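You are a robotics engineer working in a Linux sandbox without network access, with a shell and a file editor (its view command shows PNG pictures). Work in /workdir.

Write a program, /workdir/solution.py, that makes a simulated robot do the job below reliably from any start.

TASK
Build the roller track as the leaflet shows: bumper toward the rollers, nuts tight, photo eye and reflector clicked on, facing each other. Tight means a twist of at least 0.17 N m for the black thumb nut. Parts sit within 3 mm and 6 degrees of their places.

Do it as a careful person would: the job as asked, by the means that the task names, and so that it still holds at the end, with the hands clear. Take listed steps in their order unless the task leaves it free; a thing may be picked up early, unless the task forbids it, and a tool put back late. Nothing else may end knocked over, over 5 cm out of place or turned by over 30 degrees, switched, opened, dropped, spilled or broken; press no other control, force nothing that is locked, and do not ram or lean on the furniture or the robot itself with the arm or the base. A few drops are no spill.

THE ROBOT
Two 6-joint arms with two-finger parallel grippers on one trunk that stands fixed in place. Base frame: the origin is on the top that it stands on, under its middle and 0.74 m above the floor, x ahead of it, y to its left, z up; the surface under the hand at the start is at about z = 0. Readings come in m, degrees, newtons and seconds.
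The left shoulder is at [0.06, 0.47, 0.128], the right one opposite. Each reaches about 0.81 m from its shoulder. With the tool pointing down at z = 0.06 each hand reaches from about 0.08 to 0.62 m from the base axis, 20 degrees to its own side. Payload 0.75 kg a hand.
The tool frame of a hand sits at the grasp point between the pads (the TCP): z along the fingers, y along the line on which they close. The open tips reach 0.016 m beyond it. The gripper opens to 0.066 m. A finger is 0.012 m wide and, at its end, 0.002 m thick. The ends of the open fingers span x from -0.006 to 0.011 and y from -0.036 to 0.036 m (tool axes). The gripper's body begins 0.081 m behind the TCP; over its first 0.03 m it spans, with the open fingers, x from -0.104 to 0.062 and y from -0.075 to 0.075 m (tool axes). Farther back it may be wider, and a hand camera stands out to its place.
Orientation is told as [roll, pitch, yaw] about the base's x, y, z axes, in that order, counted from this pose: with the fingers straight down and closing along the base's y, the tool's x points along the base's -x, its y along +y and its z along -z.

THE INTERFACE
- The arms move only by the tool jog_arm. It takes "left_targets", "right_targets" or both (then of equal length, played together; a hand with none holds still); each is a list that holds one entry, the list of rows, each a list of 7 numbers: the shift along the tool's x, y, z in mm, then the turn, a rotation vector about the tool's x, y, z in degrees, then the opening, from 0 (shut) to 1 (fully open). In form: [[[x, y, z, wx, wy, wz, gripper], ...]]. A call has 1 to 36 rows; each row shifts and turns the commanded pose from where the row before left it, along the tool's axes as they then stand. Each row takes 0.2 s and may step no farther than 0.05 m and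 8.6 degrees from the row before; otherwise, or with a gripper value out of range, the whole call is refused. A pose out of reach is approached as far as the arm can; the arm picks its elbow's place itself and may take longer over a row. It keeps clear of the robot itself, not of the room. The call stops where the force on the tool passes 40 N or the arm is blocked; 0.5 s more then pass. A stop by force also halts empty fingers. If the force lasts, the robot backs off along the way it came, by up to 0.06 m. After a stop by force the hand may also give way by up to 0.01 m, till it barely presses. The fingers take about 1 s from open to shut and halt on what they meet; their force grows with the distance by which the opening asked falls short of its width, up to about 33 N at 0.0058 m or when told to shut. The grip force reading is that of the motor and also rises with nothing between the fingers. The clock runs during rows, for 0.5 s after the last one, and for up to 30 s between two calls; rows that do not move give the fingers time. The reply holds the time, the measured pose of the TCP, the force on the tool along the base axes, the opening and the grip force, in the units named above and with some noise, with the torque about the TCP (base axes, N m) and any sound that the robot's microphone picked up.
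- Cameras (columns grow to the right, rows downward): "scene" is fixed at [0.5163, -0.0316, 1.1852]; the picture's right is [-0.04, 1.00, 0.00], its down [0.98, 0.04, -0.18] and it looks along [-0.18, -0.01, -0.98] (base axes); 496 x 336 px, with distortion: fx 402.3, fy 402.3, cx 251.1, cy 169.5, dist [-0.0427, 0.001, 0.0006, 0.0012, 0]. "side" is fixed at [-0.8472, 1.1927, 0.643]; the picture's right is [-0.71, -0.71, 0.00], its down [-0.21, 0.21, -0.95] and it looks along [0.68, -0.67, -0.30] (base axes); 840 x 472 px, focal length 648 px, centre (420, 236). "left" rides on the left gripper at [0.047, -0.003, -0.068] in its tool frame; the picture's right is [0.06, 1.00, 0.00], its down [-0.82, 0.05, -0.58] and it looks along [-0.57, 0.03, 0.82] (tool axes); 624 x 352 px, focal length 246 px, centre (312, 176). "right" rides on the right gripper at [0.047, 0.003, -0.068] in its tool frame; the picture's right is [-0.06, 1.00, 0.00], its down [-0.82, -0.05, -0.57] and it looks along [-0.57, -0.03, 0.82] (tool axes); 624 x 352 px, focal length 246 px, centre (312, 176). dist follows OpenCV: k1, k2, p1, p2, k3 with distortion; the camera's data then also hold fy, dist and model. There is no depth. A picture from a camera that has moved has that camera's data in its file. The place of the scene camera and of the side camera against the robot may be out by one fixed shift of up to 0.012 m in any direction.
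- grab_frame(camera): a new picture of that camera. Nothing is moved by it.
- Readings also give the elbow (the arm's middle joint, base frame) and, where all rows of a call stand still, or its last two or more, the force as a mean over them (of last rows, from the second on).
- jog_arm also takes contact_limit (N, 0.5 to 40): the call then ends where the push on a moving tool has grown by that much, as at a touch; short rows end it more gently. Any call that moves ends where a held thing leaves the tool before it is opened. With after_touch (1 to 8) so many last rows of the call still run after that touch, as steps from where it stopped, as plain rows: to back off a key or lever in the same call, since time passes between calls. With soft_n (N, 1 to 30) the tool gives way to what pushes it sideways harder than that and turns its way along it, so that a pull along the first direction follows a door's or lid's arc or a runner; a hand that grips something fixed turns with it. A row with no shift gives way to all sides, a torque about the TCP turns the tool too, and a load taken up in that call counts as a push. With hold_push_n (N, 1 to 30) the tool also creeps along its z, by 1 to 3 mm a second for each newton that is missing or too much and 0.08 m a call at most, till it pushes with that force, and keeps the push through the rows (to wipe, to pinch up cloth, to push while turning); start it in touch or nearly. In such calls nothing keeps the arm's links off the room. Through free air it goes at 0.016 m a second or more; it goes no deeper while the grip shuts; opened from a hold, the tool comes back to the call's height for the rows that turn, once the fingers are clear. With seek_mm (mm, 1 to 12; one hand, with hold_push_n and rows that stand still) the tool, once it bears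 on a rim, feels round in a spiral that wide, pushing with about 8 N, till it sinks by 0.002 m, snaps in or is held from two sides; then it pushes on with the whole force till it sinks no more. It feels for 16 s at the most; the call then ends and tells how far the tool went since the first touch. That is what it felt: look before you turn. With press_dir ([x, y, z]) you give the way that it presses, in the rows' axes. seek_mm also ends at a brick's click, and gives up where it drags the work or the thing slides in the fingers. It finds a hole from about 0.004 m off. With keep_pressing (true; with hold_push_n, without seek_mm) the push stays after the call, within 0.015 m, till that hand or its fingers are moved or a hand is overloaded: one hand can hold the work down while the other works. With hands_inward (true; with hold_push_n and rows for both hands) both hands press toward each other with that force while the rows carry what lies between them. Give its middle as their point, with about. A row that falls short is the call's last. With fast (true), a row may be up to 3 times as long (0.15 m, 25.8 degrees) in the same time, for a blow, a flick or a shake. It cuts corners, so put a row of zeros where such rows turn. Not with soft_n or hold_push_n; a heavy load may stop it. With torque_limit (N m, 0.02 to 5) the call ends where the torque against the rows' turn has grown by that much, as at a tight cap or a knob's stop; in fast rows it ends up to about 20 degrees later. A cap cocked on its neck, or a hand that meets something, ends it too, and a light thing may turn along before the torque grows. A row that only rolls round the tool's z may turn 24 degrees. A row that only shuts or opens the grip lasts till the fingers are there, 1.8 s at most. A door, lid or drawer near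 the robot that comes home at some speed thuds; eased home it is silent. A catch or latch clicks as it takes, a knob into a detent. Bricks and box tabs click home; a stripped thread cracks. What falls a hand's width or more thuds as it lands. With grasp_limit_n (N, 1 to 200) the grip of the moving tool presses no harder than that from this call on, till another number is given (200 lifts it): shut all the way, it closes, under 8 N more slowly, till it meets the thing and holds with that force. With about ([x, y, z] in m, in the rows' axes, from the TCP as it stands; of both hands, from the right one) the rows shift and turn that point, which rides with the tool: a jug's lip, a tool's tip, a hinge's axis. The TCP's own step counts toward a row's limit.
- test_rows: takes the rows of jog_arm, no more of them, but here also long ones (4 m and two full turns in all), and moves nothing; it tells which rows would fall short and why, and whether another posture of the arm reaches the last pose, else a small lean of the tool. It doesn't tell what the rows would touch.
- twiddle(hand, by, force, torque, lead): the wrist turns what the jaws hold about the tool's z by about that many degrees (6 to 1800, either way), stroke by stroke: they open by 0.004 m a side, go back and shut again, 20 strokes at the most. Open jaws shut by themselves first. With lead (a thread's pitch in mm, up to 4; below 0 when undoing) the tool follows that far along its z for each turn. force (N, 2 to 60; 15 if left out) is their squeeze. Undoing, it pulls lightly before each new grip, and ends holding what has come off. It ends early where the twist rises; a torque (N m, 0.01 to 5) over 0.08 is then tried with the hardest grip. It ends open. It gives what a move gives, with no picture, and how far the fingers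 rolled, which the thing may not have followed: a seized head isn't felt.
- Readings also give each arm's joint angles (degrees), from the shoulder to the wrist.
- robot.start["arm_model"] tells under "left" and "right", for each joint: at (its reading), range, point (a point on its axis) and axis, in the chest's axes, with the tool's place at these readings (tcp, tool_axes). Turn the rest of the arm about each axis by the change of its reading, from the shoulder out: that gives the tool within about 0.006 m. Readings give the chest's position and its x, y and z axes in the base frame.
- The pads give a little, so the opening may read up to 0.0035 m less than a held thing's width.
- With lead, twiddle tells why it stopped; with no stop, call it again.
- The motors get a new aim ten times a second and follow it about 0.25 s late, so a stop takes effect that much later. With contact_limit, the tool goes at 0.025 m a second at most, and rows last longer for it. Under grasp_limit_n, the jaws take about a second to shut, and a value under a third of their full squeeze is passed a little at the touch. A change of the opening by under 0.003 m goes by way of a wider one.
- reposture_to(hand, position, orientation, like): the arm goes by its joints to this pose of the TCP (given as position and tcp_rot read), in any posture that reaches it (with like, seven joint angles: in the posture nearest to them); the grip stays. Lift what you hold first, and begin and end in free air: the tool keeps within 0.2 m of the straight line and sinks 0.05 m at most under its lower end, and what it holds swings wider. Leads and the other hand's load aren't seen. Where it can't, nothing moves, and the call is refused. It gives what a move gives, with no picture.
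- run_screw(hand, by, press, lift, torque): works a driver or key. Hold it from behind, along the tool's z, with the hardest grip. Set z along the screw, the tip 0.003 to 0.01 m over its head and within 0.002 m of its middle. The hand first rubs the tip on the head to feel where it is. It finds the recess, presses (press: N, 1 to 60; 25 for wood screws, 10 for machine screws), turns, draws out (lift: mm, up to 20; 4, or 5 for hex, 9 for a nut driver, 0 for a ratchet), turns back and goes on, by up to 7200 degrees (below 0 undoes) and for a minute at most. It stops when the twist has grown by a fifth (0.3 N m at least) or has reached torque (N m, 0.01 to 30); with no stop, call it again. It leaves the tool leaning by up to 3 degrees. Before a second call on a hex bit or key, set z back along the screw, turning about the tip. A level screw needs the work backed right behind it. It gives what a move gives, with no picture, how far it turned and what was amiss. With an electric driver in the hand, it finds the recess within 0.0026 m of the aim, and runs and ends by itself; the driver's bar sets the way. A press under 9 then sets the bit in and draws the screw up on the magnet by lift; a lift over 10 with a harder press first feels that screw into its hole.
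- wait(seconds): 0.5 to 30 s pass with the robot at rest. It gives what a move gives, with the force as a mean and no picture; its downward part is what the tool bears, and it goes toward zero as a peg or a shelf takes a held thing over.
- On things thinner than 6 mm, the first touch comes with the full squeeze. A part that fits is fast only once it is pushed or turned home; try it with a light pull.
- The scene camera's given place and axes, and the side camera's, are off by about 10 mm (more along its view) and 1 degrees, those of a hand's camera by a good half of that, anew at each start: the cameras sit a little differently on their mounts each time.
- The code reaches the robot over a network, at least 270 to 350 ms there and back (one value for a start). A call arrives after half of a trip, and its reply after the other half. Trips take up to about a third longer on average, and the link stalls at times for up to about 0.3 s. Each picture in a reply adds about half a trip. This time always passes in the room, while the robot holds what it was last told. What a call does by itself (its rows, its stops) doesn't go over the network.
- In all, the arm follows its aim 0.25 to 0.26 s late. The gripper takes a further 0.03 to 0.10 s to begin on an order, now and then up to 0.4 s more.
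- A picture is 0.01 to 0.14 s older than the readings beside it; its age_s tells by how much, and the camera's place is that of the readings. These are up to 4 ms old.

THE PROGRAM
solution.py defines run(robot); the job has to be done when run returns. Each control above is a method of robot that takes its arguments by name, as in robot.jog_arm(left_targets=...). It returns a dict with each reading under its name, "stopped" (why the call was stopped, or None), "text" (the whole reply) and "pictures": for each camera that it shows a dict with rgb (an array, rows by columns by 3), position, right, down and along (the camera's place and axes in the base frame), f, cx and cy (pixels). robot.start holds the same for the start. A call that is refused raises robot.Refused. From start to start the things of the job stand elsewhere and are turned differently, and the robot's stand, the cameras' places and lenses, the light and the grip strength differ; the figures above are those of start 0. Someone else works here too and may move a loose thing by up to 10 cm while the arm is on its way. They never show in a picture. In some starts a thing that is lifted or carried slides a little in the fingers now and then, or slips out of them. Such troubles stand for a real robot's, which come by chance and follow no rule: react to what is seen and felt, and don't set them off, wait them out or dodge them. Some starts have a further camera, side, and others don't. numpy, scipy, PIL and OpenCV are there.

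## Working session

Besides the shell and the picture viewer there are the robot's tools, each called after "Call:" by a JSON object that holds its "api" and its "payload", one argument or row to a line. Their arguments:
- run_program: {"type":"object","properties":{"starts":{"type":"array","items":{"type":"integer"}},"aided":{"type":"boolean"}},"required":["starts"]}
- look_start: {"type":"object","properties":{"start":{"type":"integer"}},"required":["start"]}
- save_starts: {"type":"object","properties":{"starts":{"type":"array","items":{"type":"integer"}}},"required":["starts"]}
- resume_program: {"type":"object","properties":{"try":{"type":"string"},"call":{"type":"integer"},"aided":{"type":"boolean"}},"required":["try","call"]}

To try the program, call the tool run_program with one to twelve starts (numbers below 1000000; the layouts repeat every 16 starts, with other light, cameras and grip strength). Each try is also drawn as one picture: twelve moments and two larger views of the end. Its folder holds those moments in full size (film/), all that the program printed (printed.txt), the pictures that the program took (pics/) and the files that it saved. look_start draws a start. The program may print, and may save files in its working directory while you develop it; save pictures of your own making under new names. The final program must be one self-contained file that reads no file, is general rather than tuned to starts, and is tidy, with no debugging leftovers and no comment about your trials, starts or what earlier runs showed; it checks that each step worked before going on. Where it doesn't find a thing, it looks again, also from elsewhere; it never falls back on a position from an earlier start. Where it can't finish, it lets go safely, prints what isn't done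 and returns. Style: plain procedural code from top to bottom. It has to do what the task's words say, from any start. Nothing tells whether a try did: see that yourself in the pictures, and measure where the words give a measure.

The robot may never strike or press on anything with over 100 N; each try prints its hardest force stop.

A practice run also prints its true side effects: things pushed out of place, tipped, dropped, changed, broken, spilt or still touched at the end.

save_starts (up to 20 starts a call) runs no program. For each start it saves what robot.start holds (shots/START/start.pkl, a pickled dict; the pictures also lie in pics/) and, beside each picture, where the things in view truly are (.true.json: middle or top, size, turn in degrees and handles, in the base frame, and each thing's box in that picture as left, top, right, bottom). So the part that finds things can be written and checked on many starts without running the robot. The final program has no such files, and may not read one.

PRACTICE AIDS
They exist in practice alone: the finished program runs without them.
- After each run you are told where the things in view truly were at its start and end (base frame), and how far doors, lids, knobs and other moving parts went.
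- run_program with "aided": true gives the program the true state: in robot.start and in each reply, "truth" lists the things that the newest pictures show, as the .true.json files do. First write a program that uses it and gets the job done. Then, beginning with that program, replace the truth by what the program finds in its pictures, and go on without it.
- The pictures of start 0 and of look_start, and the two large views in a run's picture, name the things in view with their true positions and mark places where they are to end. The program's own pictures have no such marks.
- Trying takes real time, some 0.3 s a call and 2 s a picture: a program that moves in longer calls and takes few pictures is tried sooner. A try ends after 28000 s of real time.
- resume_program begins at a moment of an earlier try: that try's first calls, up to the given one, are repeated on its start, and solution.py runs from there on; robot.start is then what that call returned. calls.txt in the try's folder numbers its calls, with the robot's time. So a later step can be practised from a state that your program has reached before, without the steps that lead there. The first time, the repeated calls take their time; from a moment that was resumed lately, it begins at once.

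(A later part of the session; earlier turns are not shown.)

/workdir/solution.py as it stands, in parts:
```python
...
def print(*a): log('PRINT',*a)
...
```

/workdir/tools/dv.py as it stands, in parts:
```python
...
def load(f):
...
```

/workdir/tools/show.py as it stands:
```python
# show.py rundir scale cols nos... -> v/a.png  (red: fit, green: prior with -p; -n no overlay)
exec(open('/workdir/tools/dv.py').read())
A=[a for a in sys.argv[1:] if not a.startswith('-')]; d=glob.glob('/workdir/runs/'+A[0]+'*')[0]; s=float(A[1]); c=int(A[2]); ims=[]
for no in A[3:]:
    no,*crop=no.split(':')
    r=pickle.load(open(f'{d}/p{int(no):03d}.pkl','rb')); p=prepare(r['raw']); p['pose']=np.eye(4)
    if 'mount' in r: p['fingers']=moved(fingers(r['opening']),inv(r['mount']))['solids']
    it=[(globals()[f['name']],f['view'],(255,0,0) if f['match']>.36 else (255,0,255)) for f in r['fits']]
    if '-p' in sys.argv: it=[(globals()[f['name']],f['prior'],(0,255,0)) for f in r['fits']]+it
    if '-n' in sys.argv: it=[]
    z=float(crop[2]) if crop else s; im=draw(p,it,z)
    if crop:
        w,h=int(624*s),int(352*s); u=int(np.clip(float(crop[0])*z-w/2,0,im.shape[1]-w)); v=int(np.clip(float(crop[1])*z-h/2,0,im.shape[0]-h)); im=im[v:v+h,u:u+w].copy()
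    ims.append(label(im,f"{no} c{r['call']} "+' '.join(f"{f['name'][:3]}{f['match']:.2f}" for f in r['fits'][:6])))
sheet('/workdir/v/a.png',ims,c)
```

```bash
cd /workdir && for s in 54 56 58 59 62 66; do ls -l --time-style=+%H:%M runs/021_start$s/{ck_01.pkl,ck_02.pkl,log.txt,film.png} | awk '{printf "%s ",$6}'; ls runs/021_start$s/p*.pkl | wc -l; done; python - <<'E'
import re,os
d='/workdir/runs/021_start59'
import glob
for f in sorted(glob.glob(d+'/ck_*.pkl')): print(os.path.basename(f)[3:5],int((os.path.getmtime(f)-os.path.getmtime(d+'/solution.py'))/60),end='; ')
E
grep "=====" runs/021_start59/log.txt | cut -c1-60
```

```text
01:37 01:40 00:00 02:03 135
01:36 01:49 00:00 01:49 103
01:36 01:39 00:00 01:57 140
01:36 01:40 00:00 02:19 225
01:37 01:40 00:00 01:44 57
01:36 01:40 00:00 02:01 140
01 1; 02 4; 03 5; 04 6; 05 9; 06 16; 07 17; 08 18; 09 19; 10 21; 11 23; 12 26; 13 27; 14 28; 15 29; 16 30; 17 33; 18 34; 19 43; 20 44; [0 0s] ===== find the bed cpu 1
[20 65s] ===== fit the strip cpu 6
[109 241s] ===== fit the strip cpu 34
[131 275s] ===== fit the steel roller cpu 35
[153 314s] ===== fit the steel roller cpu 36
[224 456s] ===== fit the steel roller cpu 40
[337 784s] ===== fit the steel roller cpu 71
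[361 834s] ===== fit the steel roller cpu 73
[383 868s] ===== fit the steel roller cpu 74
[407 910s] ===== fit the orange roller cpu 76
[456 1006s] ===== fit the orange roller cpu 79
[504 1093s] ===== fit the end stop cpu 81
[542 1176s] ===== fit the rail cpu 83
[563 1210s] ===== fit the rail cpu 84
[584 1247s] ===== fit the nut cpu 85
[603 1291s] ===== fit the nut cpu 98
[625 1333s] ===== fit the nut cpu 109
[662 1396s] ===== fit the nut cpu 111
[680 1430s] ===== tighten the nut cpu 113
[837 1707s] ===== take the hands away cpu 118
```

```bash
cd /workdir && sed -n '/stock reflector/,$p' runs/021_start56/log.txt | cut -c1-170 | head -60
```

```text
[61 136s]   stock reflector 0.39 0.18 0.16
[61 136s] PLAN strip left 0.48776464472133013 False False [347.79 308.06  18.2 ] lean 0.24651011841388729 x -31.8000000000064
[64 166s]   p29 STRIP m0.73 n422 [-5.53 -3.13  0.36 -0.05  0.01 -0.1 ] sd [0.2 0.3 0.4 1.1 0.2 0.1] 0.0s
[64 166s]   p29 STRIP m0.73 n526 [-0.48 -0.37 -0.03 -0.54  0.05 -0.07] sd [0.3 0.2 0.4 0.6 0.2 0.1] 0.0s
[64 166s] hold 0.0 30
[67 171s]   hold_at True [-0.1 -1.5 -0.9] [ 0.4 -1.5 -0.2] [ 0.7 -0.7  1.6]
[68 173s] at grip [ 0.25 -0.08  0.38  0.04  0.3   0.13]
[69 174s] closed 13.6 14
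[71 176s]   p30 STRIP m0.78 n306 [-0.28 -0.12 -0.38 -0.13  0.08 -0.15] sd [0.2 0.3 0.2 0.8 0.2 0.1] 0.0s
[71 176s] place 0.30759945076201134 30 lean 0.2913478629058322
[73 183s]   p31 STRIP m0.70 n324 [ 0.06 -0.13 -0.04 -0.3   0.03 -0.04] sd [0.3 0.3 0.3 0.8 0.2 0.1] 0.0s
[73 183s]   p31 BED m0.64 n340 [ 0.75  0.07 -1.15  0.13 -0.11  0.08] sd [0.3 0.2 0.3 0.3 0.2 0.1] 0.0s
[75 185s]   p32 STRIP m0.72 n320 [-0.07 -0.03  0.02 -0.14 -0.    0.02] sd [0.3 0.3 0.3 0.8 0.2 0.1] 0.0s
[75 185s]   p32 BED m0.62 n317 [ 0.23 -0.12 -0.04  0.1  -0.06 -0.03] sd [0.3 0.3 0.4 0.3 0.2 0.2] 0.0s
[77 188s]   hold_at True [ 1.6  1.3 -0.3] [ 0.5  0.3 -0.7] [ 0.2  0.1 -0.6]
[77 188s] hover True [-0.05  0.19 51.25 -0.05  0.25 51.39]
[79 190s]   p33 STRIP m0.71 n321 [-0.01 -0.01 -0.35 -0.16  0.48  0.03] sd [0.2 0.3 0.2 0.9 0.2 0.1] 0.0s
[79 190s]   p33 BED m0.65 n300 [ 0.1  -0.04 -0.11  0.02 -0.    0.  ] sd [0.3 0.2 0.4 0.3 0.2 0.2] 0.0s
[79 190s] down [ 1.02  0.56 48.75  1.02  1.32 48.45]
[81 198s]   p34 STRIP m0.75 n307 [ 0.37 -0.01  1.78  0.23 -2.62 -0.07] sd [0.3 0.3 0.3 0.9 0.2 0.1] 0.0s
[81 198s]   p34 BED m0.67 n223 [-0.11 -0.13  0.02  0.02 -0.    0.02] sd [0.4 0.7 0.7 0.2 0.3 0.2] 0.0s
[81 198s] wiggled [ 5.32 -2.52 37.27  5.   -4.54 48.73]
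[83 200s]   p35 STRIP m0.74 n307 [ 0.06  0.03 -0.04  0.09  0.    0.  ] sd [0.3 0.3 0.3 0.9 0.2 0.1] 0.0s
[83 200s]   p35 BED m0.65 n243 [ 0.04  0.13 -0.06  0.04 -0.03  0.03] sd [0.7 0.8 0.9 0.3 0.3 0.3] 0.0s
[85 203s]   hold_at True [-2.8 -5.1  3.1] [-0.6 -0.3  1.6] [-0.5 -0.2  1.9]
[85 203s] hover True [ 0.18 -0.25 52.91  0.17 -0.54 53.9 ]
[87 205s]   p36 STRIP m0.75 n307 [-0.1  -0.01 -0.04 -0.    0.21  0.02] sd [0.2 0.3 0.3 0.9 0.2 0.1] 0.0s
[87 205s]   p36 BED m0.67 n220 [-0.13 -0.03 -0.19  0.05 -0.02  0.02] sd [0.7 0.9 0.9 0.2 0.3 0.3] 0.0s
[87 205s] down [ 0.84  0.33 48.53  0.84  0.42 48.35]
[89 213s]   p37 STRIP m0.74 n288 [ 0.42 -0.06  2.41 -0.15 -3.25 -0.04] sd [0.2 0.3 0.3 0.9 0.2 0.1] 0.0s
[89 213s]   p37 BED m0.67 n203 [ 0.25 -0.19  0.02  0.   -0.04  0.04] sd [0.7 0.9 0.8 0.2 0.2 0.2] 0.0s
[89 213s] wiggled [ 5.53 -1.26 36.08  5.14 -3.13 48.71]
[91 215s]   p38 STRIP m0.73 n282 [ 0.   -0.05 -0.   -0.14 -0.04 -0.01] sd [0.3 0.3 0.3 0.8 0.2 0.1] 0.0s
[91 215s]   p38 BED m0.66 n248 [ 0.06 -0.03 -0.11  0.07 -0.02  0.01] sd [0.7 0.7 0.8 0.2 0.3 0.3] 0.0s
[94 219s]   hold_at True [-0.6 -6.9 -5. ] [ 1.5 -0.2 -0.2] [ 0.5 -0.   1.8] [ 0.4 -0.  -1.2]
[94 219s] hover True [ 0.02  0.35 50.84  0.02  0.27 50.52]
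[96 221s]   p39 STRIP m0.72 n280 [-0.07 -0.03 -0.26 -0.17  0.43  0.07] sd [0.2 0.3 0.3 0.9 0.2 0.1] 0.0s
[96 221s]   p39 BED m0.67 n297 [ 0.4  -0.44 -0.44  0.09 -0.09  0.11] sd [0.4 0.2 0.3 0.3 0.2 0.1] 0.0s
[96 221s] down [ 0.32  0.95 49.17  0.32  1.07 48.48]
[98 229s]   p40 STRIP m0.74 n276 [ 0.32 -0.11  1.52 -0.09 -2.11 -0.12] sd [0.2 0.3 0.2 0.8 0.2 0.1] 0.0s
[98 229s]   p40 BED m0.68 n190 [ 0.14 -0.13  0.04 -0.01 -0.    0.03] sd [0.7 0.8 0.8 0.2 0.3 0.2] 0.0s
[98 229s] wiggled [ 4.84 -1.37 40.06  4.65 -3.72 48.72]
[99 231s] PRINT fit the strip: the strip does not go in
[101 234s] PLAN strip left 0.1370363525445879 False False [358.41  -5.69 118.55] lean 2.2352947655720525 x -31.8000000000064
[101 234s] place 1.2355304649386722 30 lean 7.148392958229947
[103 236s]   p41 STRIP m0.73 n276 [ 0.12  0.03 -0.16  0.04 -0.09  0.03] sd [0.2 0.2 0.2 0.8 0.2 0.1] 0.0s
[103 236s]   p41 BED m0.60 n438 [-0.44  0.67  0.57 -0.01  0.03 -0.01] sd [0.2 0.1 0.3 0.3 0.1 0.1] 0.0s
[105 238s]   p42 STRIP m0.73 n276 [-0.04 -0.04  0.05 -0.1   0.05 -0.01] sd [0.2 0.3 0.2 0.9 0.2 0.1] 0.0s
[105 238s]   p42 BED m0.61 n234 [-0.01 -0.07 -0.15  0.01  0.01  0.01] sd [0.4 0.5 0.6 0.3 0.3 0.2] 0.0s
[107 241s]   hold_at True [-0.2 -0.6  6.1] [-0.4  0.5  1.7] [0.3 0.  0.4]
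[107 241s] hover True [-0.01  0.2  53.04 -0.02  0.3  52.4 ]
[109 243s]   p43 STRIP m0.75 n279 [-0.1  -0.05 -0.22 -0.28  0.45  0.06] sd [0.2 0.2 0.2 0.8 0.2 0.1] 0.0s
[109 243s]   p43 BED m0.72 n297 [ 0.08  0.07 -0.08 -0.01  0.    0.03] sd [0.3 0.1 0.3 0.3 0.2 0.1] 0.0s
[109 243s] down [ 0.76  0.7  48.5   0.76  0.81 48.11]
[111 251s]   p44 STRIP m0.73 n272 [ 0.23 -0.1   0.91 -0.02 -1.36 -0.08] sd [0.2 0.3 0.2 0.9 0.2 0.1] 0.0s
[111 251s]   p44 BED m0.67 n187 [ 0.19 -0.11  0.01 -0.02  0.    0.04] sd [0.7 0.9 0.9 0.2 0.2 0.2] 0.0s
[111 251s] wiggled [ 5.33 -1.79 42.14  5.23 -3.66 48.21]
[113 253s]   p45 STRIP m0.70 n271 [-0.02 -0.01  0.02 -0.01 -0.01 -0.01] sd [0.2 0.3 0.3 0.9 0.2 0.1] 0.0s
[113 253s]   p45 BED m0.65 n228 [-0.26 -0.1  -0.14  0.04  0.   -0.08] sd [0.6 0.8 1.  0.3 0.3 0.2] 0.0s
[118 260s]   hold_at False [-1.7 -6.6  9.5] [-1.1 -2.   1.9] [-0.2 -0.7 -0.2] [-0.9 -0.  -1.3] [ 0.2  0.8 -1.1] [ 1.4 -0.8 -1.1]
```

```bash
cd /workdir && python tools/show.py 021_start56 1.6 2 29 31 33 34
```

```text
(no output)
```

View /workdir/v/a.png

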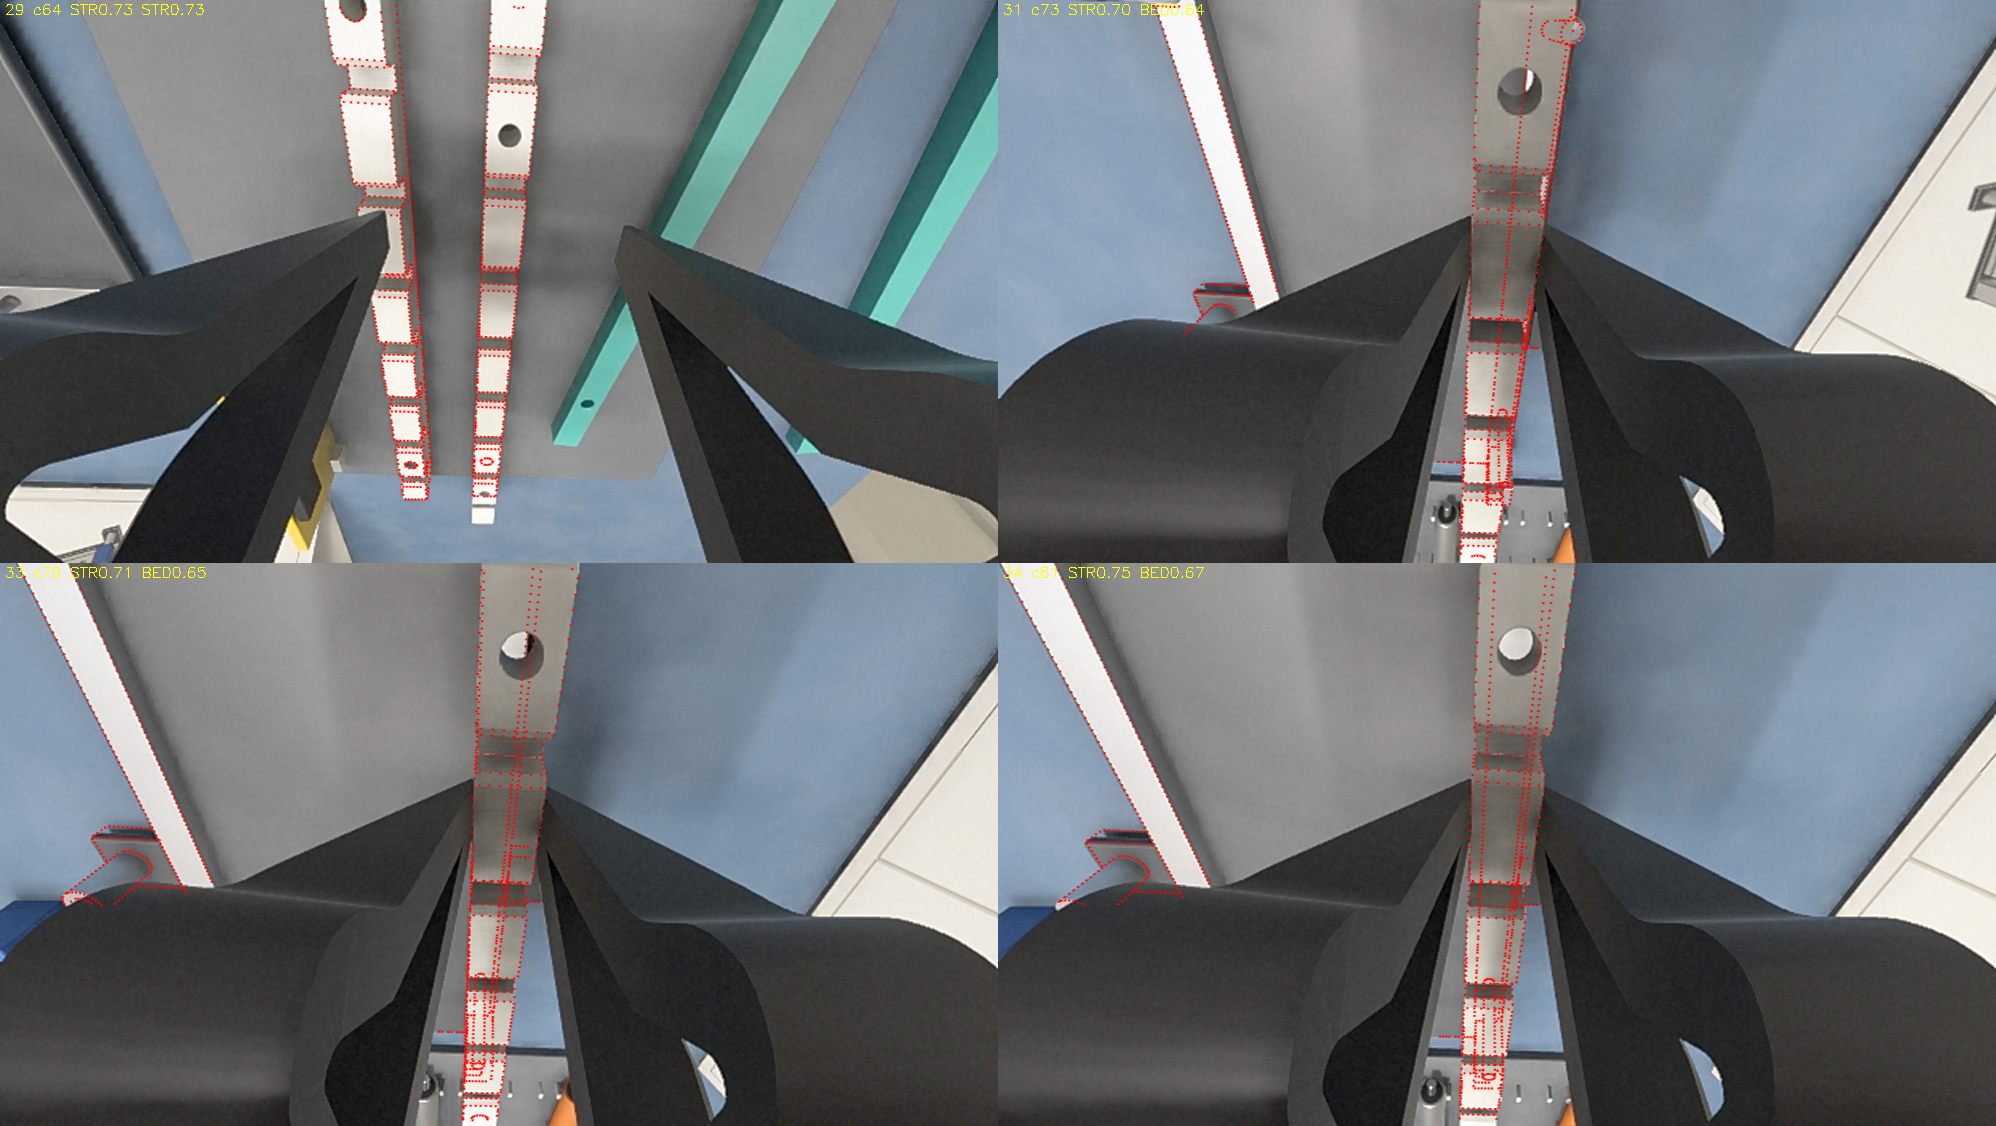

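```bash
cd /workdir && sed -n '/^\[13[0-9] /,$p' runs/021_start62/log.txt | cut -c1-230 | head -48
```

```text
[131 278s]   p46 BED m0.54 n841 [ 0.24  0.16  0.21 -0.03 -0.07  0.03] sd [0.2 0.2 0.2 0.1 0.1 0.1] 0.0s
[131 278s]   p46 ROLLER m0.59 n160 [ 0.09 -0.34  0.36 -0.    0.83 -0.12] sd [  0.5   0.1   0.6 100.    0.4   0.1] 0.0s
[131 278s] result [ 0.16  0.1   1.3   0.56  0.08 -0.58] [ 0.    0.83 -0.18]
[131 278s] CHECKPOINT 04
[131 278s] ===== fit the steel roller cpu 34
[131 278s] PLAN steel roller right 0.37533762256040254 False False [ 405.48 -240.92   16.36] lean 0.3015498269713127 x 16.8000000000064
[135 296s]   p47 ROLLER m0.36 n183 [ 0.07 -0.68  4.   -0.    1.19 -0.76] sd [ 0.5  0.1  1.1 99.8  0.8  0.2] 0.0s
[135 296s] hold 0.0 36
[137 300s]   hold_at True [-1.5 -0.7  0.6] [-0.2  0.4  1.4]
[138 302s] at grip [ 0.17 -1.01 -1.21 -0.08  0.25  0.08]
[139 303s] closed 18.700000000000003 20
[141 305s]   p48 ROLLER m0.42 n160 [-0.15 -0.15 -0.46 -0.01  0.12  0.06] sd [ 0.1  0.1  0.4 99.9  0.4  0.1] 0.0s
[141 305s]   p48 ROLLER m0.43 n160 [-0.17 -0.16 -0.46 -0.01  0.2   0.07] sd [ 0.1  0.1  0.5 86.   0.4  0.1] 0.1s
[141 305s] place 0.2629104758709384 36 lean 30.27773588720309
[142 308s]   > jog_arm {} F [2.0, -0.1, 0.1] M [0.25, -0.08, -0.01] open 0.0 25.9 stopped in row 7 (right hand): the held thing left the tool; the commanded pose is now the measured one
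[142 308s] PRINT fit the steel roller: the steel roller slipped out of the fingers
[151 334s]   stock steel roller 0.27 0.24 0.20 0.20
[151 334s] PLAN steel roller right 0.37654645680036486 False False [ 318.9  -122.98   56.58] lean 2.872380388503648 x 16.8000000000064
[154 350s]   p52 ROLLER m0.27 n181 [ 2.55  7.27 -2.12 -0.   -0.05 -0.74] sd [ 0.7  0.1  2.2 99.7  2.   0.3] 0.0s
[154 350s] hold 0.0 36
[155 352s]   hold_at True [-1.5 -0.  -0.4]
[156 354s] at grip [ 0.73 -0.45 -0.27 -0.28 -0.06  0.1 ]
[157 356s] closed 0.0 20
[159 359s] PRINT fit the steel roller: the fingers missed the steel roller
[162 364s] PLAN steel roller right 0.3765083581649039 False False [ 321.27 -115.69   54.34] lean 2.8272607426446434 x 16.8000000000064
[164 365s]   p53 ROLLER m0.29 n156 [ 0.99  1.34 -0.42 -0.    0.01 -0.11] sd [ 1.5  0.2  4.  93.5  3.4  0.3] 0.0s
[164 365s] hold 0.0 36
[166 369s]   hold_at True [-1.3  1.6  0.9] [ 0.1  0.9 -0.3]
[168 371s] at grip [-0.01 -0.13  1.11  0.02  0.16  0.01]
[169 373s] closed 0.0 20
[171 377s] PRINT fit the steel roller: the fingers missed the steel roller
[174 381s] PLAN steel roller right 0.37652034081362845 False False [ 322.24 -114.35   53.87] lean 2.8415288465526887 x 16.8000000000064
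[176 383s]   p54 ROLLER m0.26 n181 [ 1.58  0.22 -2.86 -0.   -0.93 -0.1 ] sd [ 0.9  0.1  1.9 99.8  1.5  0.3] 0.0s
[176 383s] hold 0.0 36
[177 386s]   hold_at True [-0.3  0.3  0. ]
[178 387s] at grip [ 0.68 -1.02 -0.33  0.09  0.24 -0.14]
[179 389s] closed 0.0 20
[181 393s] PRINT fit the steel roller: the fingers missed the steel roller
[184 397s] PLAN steel roller right 0.3758678966259781 False False [ 323.68 -114.14   50.94] lean 1.9157995508801262 x 16.8000000000064
[186 398s]   p55 ROLLER m0.29 n171 [ 8.19  0.14 -0.59 -0.    1.91  0.1 ] sd [ 0.8  0.1  2.1 99.9  1.4  0.2] 0.0s
[186 398s] hold 0.0 36
[188 402s]   hold_at True [0.4 1.7 1. ] [ 0.1  0.5 -0.2]
[190 405s] at grip [ 0.18  0.14  1.01 -0.21 -0.04  0.04]
[191 406s] closed 0.0 20
[193 410s] PRINT fit the steel roller: the fingers missed the steel roller
[196 414s] PLAN steel roller right 0.37749728066492916 False False [ 331.84 -114.05   50.08] lean 3.8299647755644335 x 16.8000000000064
[198 416s]   p56 ROLLER m0.31 n172 [ 1.44 -0.47 -0.6   0.   -0.13 -0.25] sd [ 0.7  0.2  1.6 99.5  1.   0.2] 0.0s
[198 416s] hold 0.0 36
```

```bash
cd /workdir && python tools/show.py 021_start62 1.05 3 47 48 49 50 51 52; grep -n -B6 -A14 "slipped" runs/021_start58/log.txt | cut -c1-200
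```

```text
216-[220 478s] PLAN steel roller right 2.083733243007063 False False [ 609.56 -496.62   11.38] lean 34.72855668569184 x 11.47871870790109
217-[222 484s]   p72 ROLLER m0.54 n179 [-0.1   0.77 -2.73  0.    0.4  -0.32] sd [ 0.7  0.1  0.4 99.5  1.6  0.4] 0.0s
218-[222 484s] hold 1.381020381361277 27.0
219-[223 487s]   hold_at True [0.4 0.6 0.1]
220-[224 488s] at grip [ 0.83 -1.29  0.13  0.12 -0.06 -0.04]
221-[225 490s] closed 18.5 20
222:[226 492s] PRINT fit the steel roller: the steel roller slipped out of the fingers
223-[227 493s]   > jog_arm {} F [-2.0, -0.1, -2.6] M [0.08, -0.14, 0.02] open 0.0364 0.2 stopped in row 1 (right hand): the held thing left the tool; the commanded pose is now the measured one
224-[227 493s] PRINT fit the steel roller: stopped in row 1 (right hand): the held thing left the tool; the commanded pose is now the measured one
225-[238 533s]   stock end stop
226-[238 533s]   stock steel roller 0.33 0.07 0.05
227-[238 533s] PLAN steel roller right 2.819372289288891 False False [ 614.07 -529.88   10.25] lean 34.33053592594307 x 19.478718707901088
228-[240 541s]   p76 ROLLER m0.57 n175 [-0.6  -1.41 -1.1  -0.    0.82  1.11] sd [ 0.7  0.1  0.4 99.7  1.5  0.5] 0.0s
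229-[240 541s] hold 2.820882898830157 24
230-[242 544s]   hold_at True [1.  0.  0.9] [ 0.5 -0.1 -0. ]
231-[243 546s] at grip [ 0.83 -0.62  0.7  -0.02 -0.   -0.05]
232-[244 547s] closed 18.5 20
233-[246 549s]   p77 ROLLER m0.66 n115 [ 2.7   0.47 -1.6  -0.    0.19  0.05] sd [  0.3   0.1   0.4 100.    0.6   0.2] 0.0s
234-[246 549s] place 0.2762611791377894 30 lean 33.38806611937394
235-[250 570s]   p78 ROLLER m0.55 n115 [ 0.79 -0.04 -0.03 -0.    0.3   0.09] sd [ 0.3  0.2  0.4 98.8  0.8  0.3] 0.0s
236-[250 570s]   p78 ROLLER m0.56 n115 [ 0.99 -0.01 -0.12  0.02  0.72  0.25] sd [ 0.6  0.4  1.2 90.3  0.8  0.3] 0.1s
```

View /workdir/v/a.png

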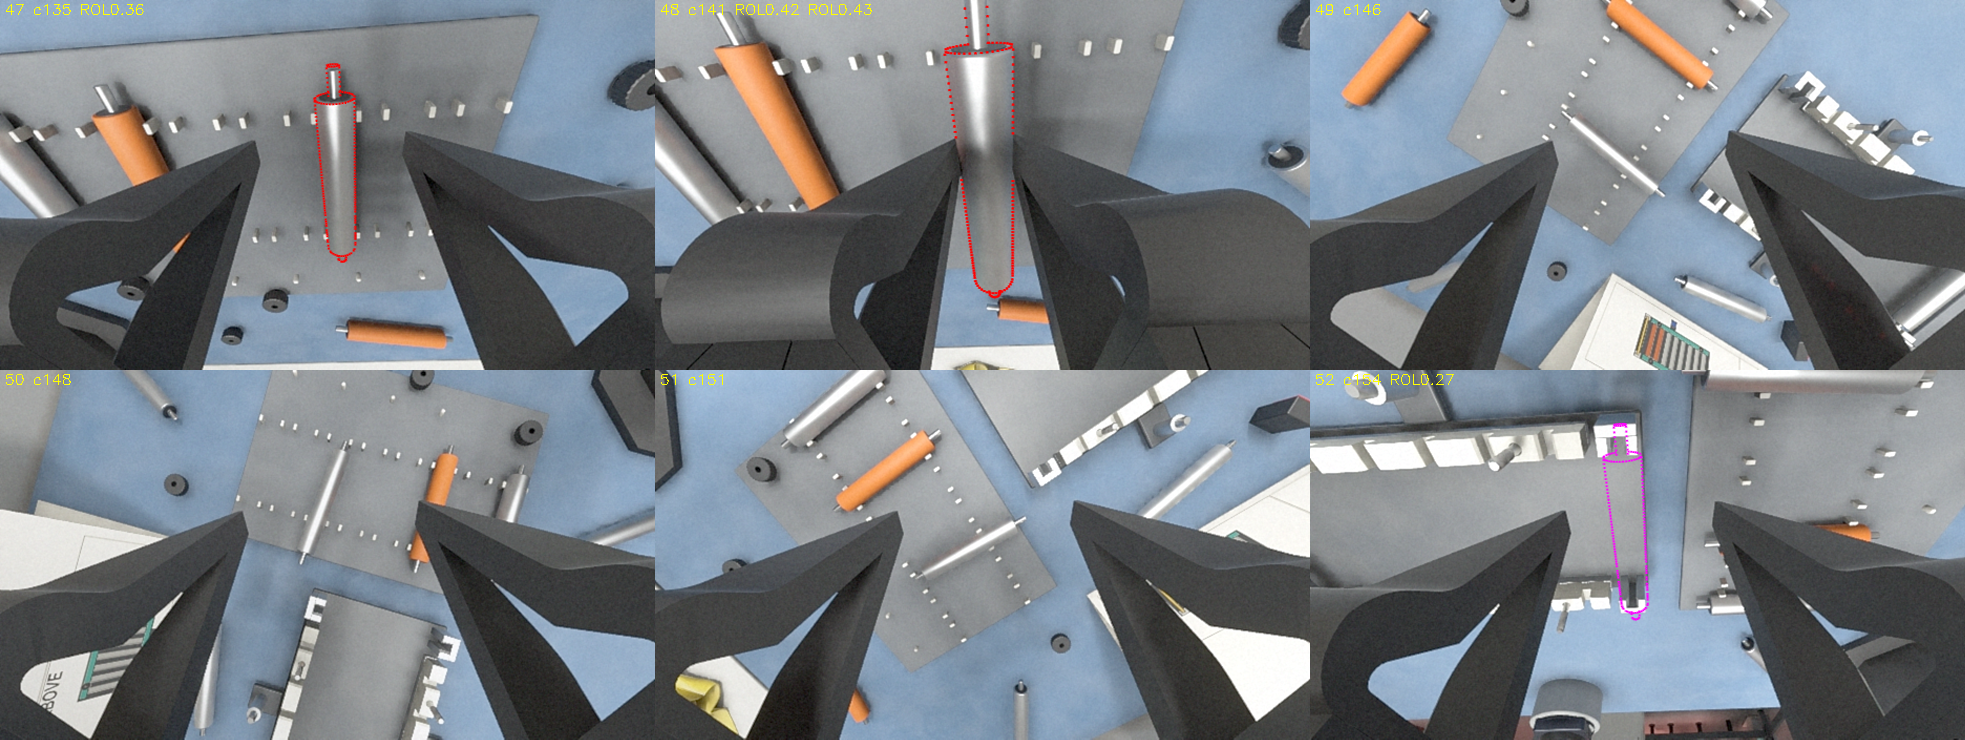

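```bash
cd /workdir && sed -n '/===== fit the nut/,$p' runs/021_start54/log.txt | cut -c1-190 | head -36; echo; sed -n '/===== fit the nut/,$p' runs/021_start58/log.txt | cut -c1-190 | head -8
```

```text
[419 834s] ===== fit the nut cpu 50
[419 834s] PLAN nut right 0.5860999129748555 False False [ 490.94 -372.95   14.47] lean 12.402398436391277 x -6.010431106658656
[423 854s]   p127 NUT m0.62 n64 [-3.84  0.89 -3.59  0.16 -0.11 -0.  ] sd [  2.9   2.6   2.7  12.   12.4 100. ] 0.0s
[423 854s] hold 0.0 39.2
[425 857s]   hold_at True [-1.6  0.9 -0.3] [-0.3  0.2 -0.9]
[426 858s] at grip [-0.87 -0.29 -1.66  0.27 -0.05  0.17]
[427 864s] closed 23.7 23.2
[429 866s]   p128 NUT m0.25 n66 [ 2.66 -0.92 -1.23 -0.4  -0.55  0.05] sd [  0.8   0.5   0.9   2.7   4.  100. ] 0.0s
[429 866s]   p128 NUT m0.40 n61 [ 1.72 -0.26 -4.22  1.19  2.12  0.1 ] sd [  1.1   1.    0.7   5.    5.3 100. ] 0.1s
[429 866s] place 0.0733749987326368 39.2 lean 22.169313888421645
[431 871s]   p129 NUT m0.34 n56 [-1.07 -0.07  0.17  0.12  0.28 -0.11] sd [  0.9   0.8   1.    3.9   4.4 100. ] 0.0s
[431 871s]   p129 NUT m0.29 n55 [-0.51  0.38 -0.68 -0.12 -0.17  0.02] sd [  1.2   1.    1.    5.2   6.  100. ] 0.1s
[431 871s]   p129 BED m0.45 n1378 [ 0.2   0.1   1.25  0.16  0.02 -0.03] sd [0.4 0.2 0.5 0.2 0.3 0.1] 0.1s
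[433 873s]   p130 NUT m0.33 n58 [-0.94 -0.07  0.19  0.    0.09 -0.1 ] sd [  0.9   0.8   1.    4.    4.4 100. ] 0.0s
[433 873s]   p130 NUT m0.33 n55 [-0.59  0.25 -2.11 -0.06 -0.04 -0.03] sd [  1.3   1.1   1.    5.5   6.4 100. ] 0.1s
[433 873s]   p130 BED m0.43 n809 [-0.06  0.12  0.57  0.02  0.06 -0.01] sd [0.2 0.2 0.4 0.2 0.2 0.1] 0.0s
[435 875s]   hold_at True [2.2 0.  1.7] [-0.3  1.3  0.6] [ 0.   0.4 -0.2]
[435 875s] hover True [ 0.04  0.39 19.81  0.04  0.39 19.81]
[437 877s]   p131 NUT m0.35 n55 [-0.97 -0.09  0.11  0.02  0.11 -0.1 ] sd [  1.    0.8   1.1   4.    4.7 100. ] 0.0s
[437 877s]   p131 NUT m0.35 n49 [-0.39 -0.53 -0.57 -1.81 -2.74 -0.21] sd [  2.5   1.5   2.5   6.3  10.2 100. ] 0.1s
[437 877s]   p131 BED m0.39 n622 [-0.08 -0.07  0.4   0.01 -0.   -0.01] sd [0.3 0.2 0.4 0.2 0.3 0.1] 0.0s
[437 877s] down [ 0.24 -0.42  8.14  0.24 -0.42  8.14]
[438 879s] seated -3 [1.42 0.13 7.05 1.42 0.13 7.05] [ 1.6  2.5 13. ]
[441 882s]   p132 BED m0.46 n1109 [-0.06 -0.27  0.47 -0.01  0.04  0.04] sd [0.3 0.2 0.5 0.3 0.3 0.1] 0.0s
[441 882s]   p132 NUT m0.18 n64 [-0.66 -0.71  0.08  0.03 -0.03  0.  ] sd [  7.    6.7   3.4  30.7  32.2 100. ] 0.0s
[443 885s]   p133 NUT m0.15 n64 [-1.09  1.01  0.61 -0.1  -0.16  0.  ] sd [ 13.4  13.1  14.6  58.1  57.6 100. ] 0.0s
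[443 885s] PRINT fit the nut: the nut is not where it was
[454 924s]   stock nut 0.36 0.35 0.32
[454 924s]   stock reflector 0.29 0.27 0.26
[454 924s] PRINT fit the nut: no grip suits the nut
[456 956s] PRINT fit the nut: no grip suits the nut
[458 989s] PRINT fit the nut: no grip suits the nut
[460 1021s] PRINT fit the nut: no grip suits the nut
[462 1053s] PRINT fit the nut: no grip suits the nut
[464 1085s] PRINT fit the nut: no grip suits the nut
[466 1117s] PRINT fit the nut: no grip suits the nut

[446 948s] ===== fit the nut cpu 72
[446 948s] PLAN nut right 12.299382778608988 False False [339.95 -54.06  44.92] lean 51.309281694462555 x 6.653770244770874e-16
[449 964s]   p139 NUT m0.23 n92 [ 5.15  6.97  0.95  0.24 -0.32 -0.  ] sd [ 1.   1.5  2.2  2.5  4.1 99.9] 0.0s
[451 971s]   p140 NUT m0.54 n59 [ 11.84   2.   -11.53   0.63  -1.17  -0.  ] sd [  1.6  11.4   0.8   3.9   1.4 100. ] 0.0s
[453 977s]   p141 NUT m0.22 n93 [-0.41  0.36 -0.46  0.09 -0.01  0.  ] sd [ 0.9  1.8  2.8  2.3  4.1 99.7] 0.0s
[453 977s] hold inf 27.2
[453 977s] PRINT fit the nut: there is no room to grip the nut
[456 982s] PRINT fit the nut: no grip suits the nut
```

```bash
cd /workdir && python tools/show.py 021_start54 1.05 3 127:312:170:3 128:312:170:3 129:312:170:3 130:312:170:3 131:312:170:3 132:312:170:3 133 134 135
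```

```text
(no output)
```

View /workdir/v/a.png

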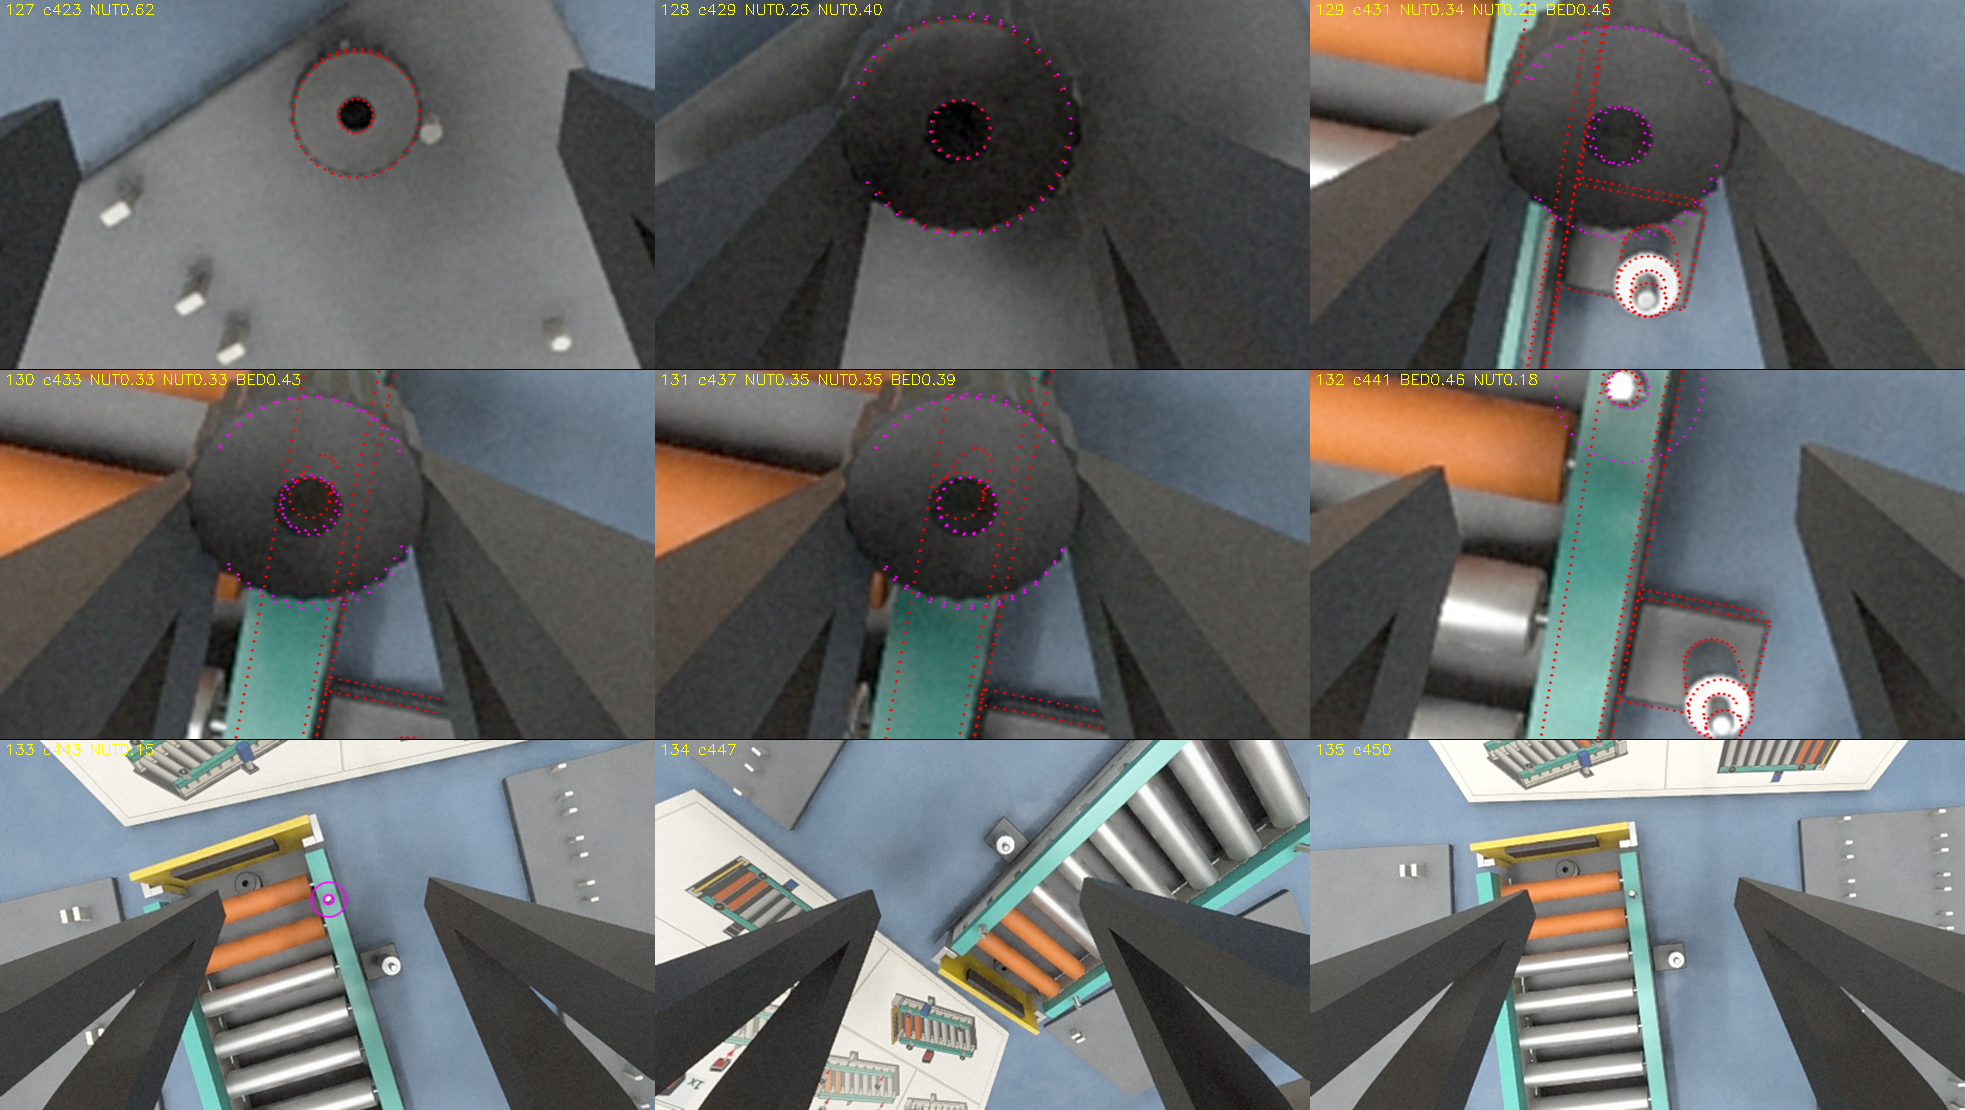

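```bash
cd /workdir && python - <<'E'
import json,glob
t=json.load(open(glob.glob(f'/workdir/shots/5/pics/*scene*.true.json')[0])); th=t['things'] if isinstance(t,dict) else t
seen=set()
for x in th:
    if x['name'] not in seen or 'nut' in x['name']: print(x['name'],x['size'],x.get('foot_top_z'))
    seen.add(x['name'])
E
egrep "NUT m|PLAN nut|closed|seated|PRINT|result|down " runs/021_start59/log.txt | sed -n '/PLAN nut/,$p' | cut -c1-150 | head -50
```

```text
roller track bed [0.327, 0.22, 0.066] [0.0, 0.066]
white bearing strip [0.285, 0.014, 0.02] [0.008, 0.028]
teal guide rail [0.285, 0.014, 0.012] [0.0, 0.022]
steel roller [0.02, 0.138, 0.02] [0.0, 0.02]
orange brake roller [0.02, 0.138, 0.02] [0.0, 0.02]
yellow end stop [0.012, 0.136, 0.052] [0.008, 0.06]
black thumb nut [0.024, 0.024, 0.013] [0.008, 0.021]
black thumb nut [0.024, 0.024, 0.013] [-0.005, 0.027]
[584 1247s] PLAN nut right 0.30260570372251855 False False [ 426.85 -468.01    5.92] lean 4.165668249420771 x -1.332488145746023
[587 1269s]   p179 NUT m0.53 n88 [-1.31 -1.15 -1.58  0.88 -0.76 -0.03] sd [ 0.8  0.8  1.6  3.1  3.1 39.4] 0.0s
[590 1275s] closed 21.3 23.2
[592 1277s]   p180 NUT m0.50 n74 [-0.62 -0.89 -1.34  2.69 -0.82  0.  ] sd [ 0.6  0.9  1.1  2.5  2.3 44.6] 0.0s
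[592 1277s]   p180 NUT m0.65 n71 [-0.01  0.83  0.51  7.8  -2.11 -0.01] sd [ 0.4  0.4  0.6  1.1  1.6 24.7] 0.1s
[594 1281s]   p181 NUT m0.58 n75 [-0.05 -0.2  -0.07 -0.41  0.1   0.  ] sd [ 0.5  0.7  0.9  1.8  1.8 98.6] 0.0s
[596 1283s]   p182 NUT m0.57 n75 [ 0.03  0.03  0.16 -0.16  0.07 -0.  ] sd [  0.5   0.5   0.7   1.4   1.8 100. ] 0.0s
[599 1286s]   p183 NUT m0.57 n75 [ 0.01 -0.05 -0.15 -0.04  0.01 -0.  ] sd [ 0.5  0.6  0.8  1.5  1.9 96.2] 0.0s
[599 1286s] down [0.03 0.16 9.18 0.03 0.16 9.18]
[600 1288s] seated -3 [0.88 0.01 4.04 0.88 0.01 4.04] [ 2.2  3.  11.2]
[603 1291s]   p184 NUT m0.51 n87 [-0.33 -0.13 -0.56  0.41 -0.24  0.  ] sd [ 0.7  0.8  1.3  2.7  3.4 85.8] 0.0s
[603 1291s] result [ 0.28 -0.22  4.44  0.28 -0.22  4.44] [ 0.41 -0.24  0.  ]
[603 1291s] PLAN nut right 0.3047529844050867 False False [ 333.35 -459.26    6.66] lean 5.643309009042878 x 4.4585922338156365
[605 1308s]   p185 NUT m0.61 n86 [-0.84 -1.94 -1.13 -0.28  1.62 -0.02] sd [ 0.6  0.5  1.2  3.2  2.5 84.9] 0.0s
[609 1314s] closed 21.3 23.2
[611 1316s]   p186 NUT m0.50 n73 [ 0.51  0.15 -0.7  -1.32  2.61  0.01] sd [ 0.6  0.6  0.8  2.6  1.8 31.9] 0.0s
[611 1316s]   p186 NUT m0.62 n73 [-0.06 -0.19 -0.5  -2.92  5.03  0.03] sd [ 0.4  0.4  0.6  1.7  1.2 53.3] 0.1s
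[613 1320s]   p187 NUT m0.53 n73 [ 0.05  0.15 -0.49 -0.22  0.41 -0.01] sd [ 0.4  0.4  0.6  1.8  1.3 81.1] 0.0s
[613 1320s]   p187 NUT m0.53 n72 [ 0.13  0.12 -0.69 -0.35  0.42 -0.  ] sd [ 0.4  0.4  0.6  1.8  1.3 56.1] 0.1s
[615 1322s]   p188 NUT m0.48 n73 [-0.   -0.03  0.03 -0.06 -0.03  0.01] sd [ 0.6  0.5  0.8  2.2  1.6 35.4] 0.0s
[621 1328s]   p189 NUT m0.53 n73 [ 0.11 -0.02 -0.3   0.06 -0.09  0.01] sd [ 0.5  0.5  0.7  2.1  1.5 53.3] 0.0s
[621 1328s] down [ 0.19 -0.32  9.08  0.19 -0.32  9.08]
[622 1330s] seated -3 [-0.55 -0.19  3.51 -0.55 -0.19  3.51] [1.  1.8 5.8]
[625 1333s]   p190 NUT m0.51 n84 [-0.39  0.73 -0.24  0.06 -0.01 -0.  ] sd [ 0.4  0.6  1.3  2.8  2.4 78.1] 0.0s
[625 1333s] result [-0.03 -0.82  4.76 -0.03 -0.82  4.76] [ 0.06 -0.01 -0.  ]
[625 1333s] PLAN nut right 1.2259640533174945 False False [ 562.74 -275.43    5.38] lean 27.376514287138694 x 2.2054698870710108
[628 1344s]   p191 NUT m0.53 n64 [-1.99 -1.91 -0.1   0.06 -0.02 -0.  ] sd [  4.2   3.3   3.9  15.1  18.6 100. ] 0.0s
[632 1350s] closed 22.599999999999998 23.2
[634 1352s]   p192 NUT m0.50 n58 [-0.11 -0.86 -1.72 -0.13 -0.12  0.02] sd [  2.    1.6   0.8   8.    9.6 100. ] 0.0s
[634 1352s]   p192 NUT m0.54 n58 [-0.14 -0.91 -2.33 -0.48 -0.27  0.03] sd [  1.8   1.4   0.8   7.2   8.4 100. ] 0.1s
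[636 1357s]   p193 NUT m0.58 n60 [-0.   -0.04  0.62 -0.13 -0.03  0.  ] sd [  1.5   1.8   0.7   9.1   7.  100. ] 0.0s
[638 1359s]   p194 NUT m0.61 n60 [-0.09  0.27 -0.39 -0.05 -0.03 -0.  ] sd [  1.4   1.6   0.7   7.6   6.6 100. ] 0.0s
[645 1366s]   p195 NUT m0.55 n60 [-0.1   0.48 -0.2   0.07  0.02 -0.  ] sd [  1.6   1.4   0.9   7.1   7.5 100. ] 0.0s
[645 1366s] down [-1.49  0.66 13.16 -1.49  0.66 13.16]
[647 1374s]   p196 NUT m0.55 n60 [ 0.13 -0.53  0.11  0.03  0.01  0.  ] sd [  1.6   1.9   0.9   9.2   7.7 100. ] 0.0s
[649 1376s]   p197 NUT m0.55 n60 [-0.05  0.04  0.26 -0.05 -0.01  0.  ] sd [  1.5   1.6   0.8   7.8   7.4 100. ] 0.0s
[656 1383s]   p198 NUT m0.55 n60 [-0.06  0.48 -0.22  0.1   0.03 -0.01] sd [  1.6   1.4   0.9   7.    7.6 100. ] 0.0s
[656 1383s] down [-1.75 -0.22 13.33 -1.75 -0.22 13.33]
[658 1391s]   p199 NUT m0.52 n60 [-0.02 -0.09  0.08  0.09  0.01  0.  ] sd [  1.6   1.7   0.9   8.3   7.8 100. ] 0.0s
[659 1393s] seated -3 [-0.21 -0.84  3.08 -0.21 -0.84  3.08] [ 0.4 -1.5  7.7]
[662 1396s]   p200 NUT m0.52 n69 [-1.17  0.49 -1.75 -0.08 -0.03  0.  ] sd [  1.2   1.6   1.5   7.4   5.8 100. ] 0.0s
[662 1396s] result [-0.77 -1.    3.25 -0.77 -1.    3.25] [-0.08 -0.03  0.  ]
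[662 1396s] PLAN nut right 0.9389084405600752 False False [ 146.44 -280.11    8.9 ] lean 17.03247107010886 x 0.8021259460330803
[665 1409s]   p201 NUT m0.68 n103 [-0.35  0.63 -1.81  1.71  0.42 -0.01] sd [ 0.9  0.6  1.   1.6  1.4 89.3] 0.0s
[668 1414s] closed 22.1 23.2
[670 1416s]   p202 NUT m0.54 n87 [-0.61  0.37 -0.43 -0.23 -1.07 -0.05] sd [ 0.6  0.5  0.5  1.3  1.  99.6] 0.0s
[670 1416s]   p202 NUT m0.58 n84 [-1.1   0.88 -0.97  0.21 -1.27 -0.15] sd [  0.5   0.4   0.5   1.2   0.9 100. ] 0.1s
[672 1421s]   p203 NUT m0.51 n86 [ 0.17 -0.11  0.07  0.23  0.1  -0.02] sd [ 0.6  0.5  0.5  1.2  1.1 99.5] 0.0s
[674 1423s]   p204 NUT m0.51 n87 [-0.07  0.06 -0.08 -0.05 -0.15 -0.  ] sd [ 0.6  0.5  0.5  1.1  1.  99.9] 0.0s
[676 1425s]   p205 NUT m0.49 n86 [-0.05  0.04 -0.09 -0.02 -0.06 -0.  ] sd [ 0.7  0.5  0.6  1.2  1.1 99.7] 0.0s
```

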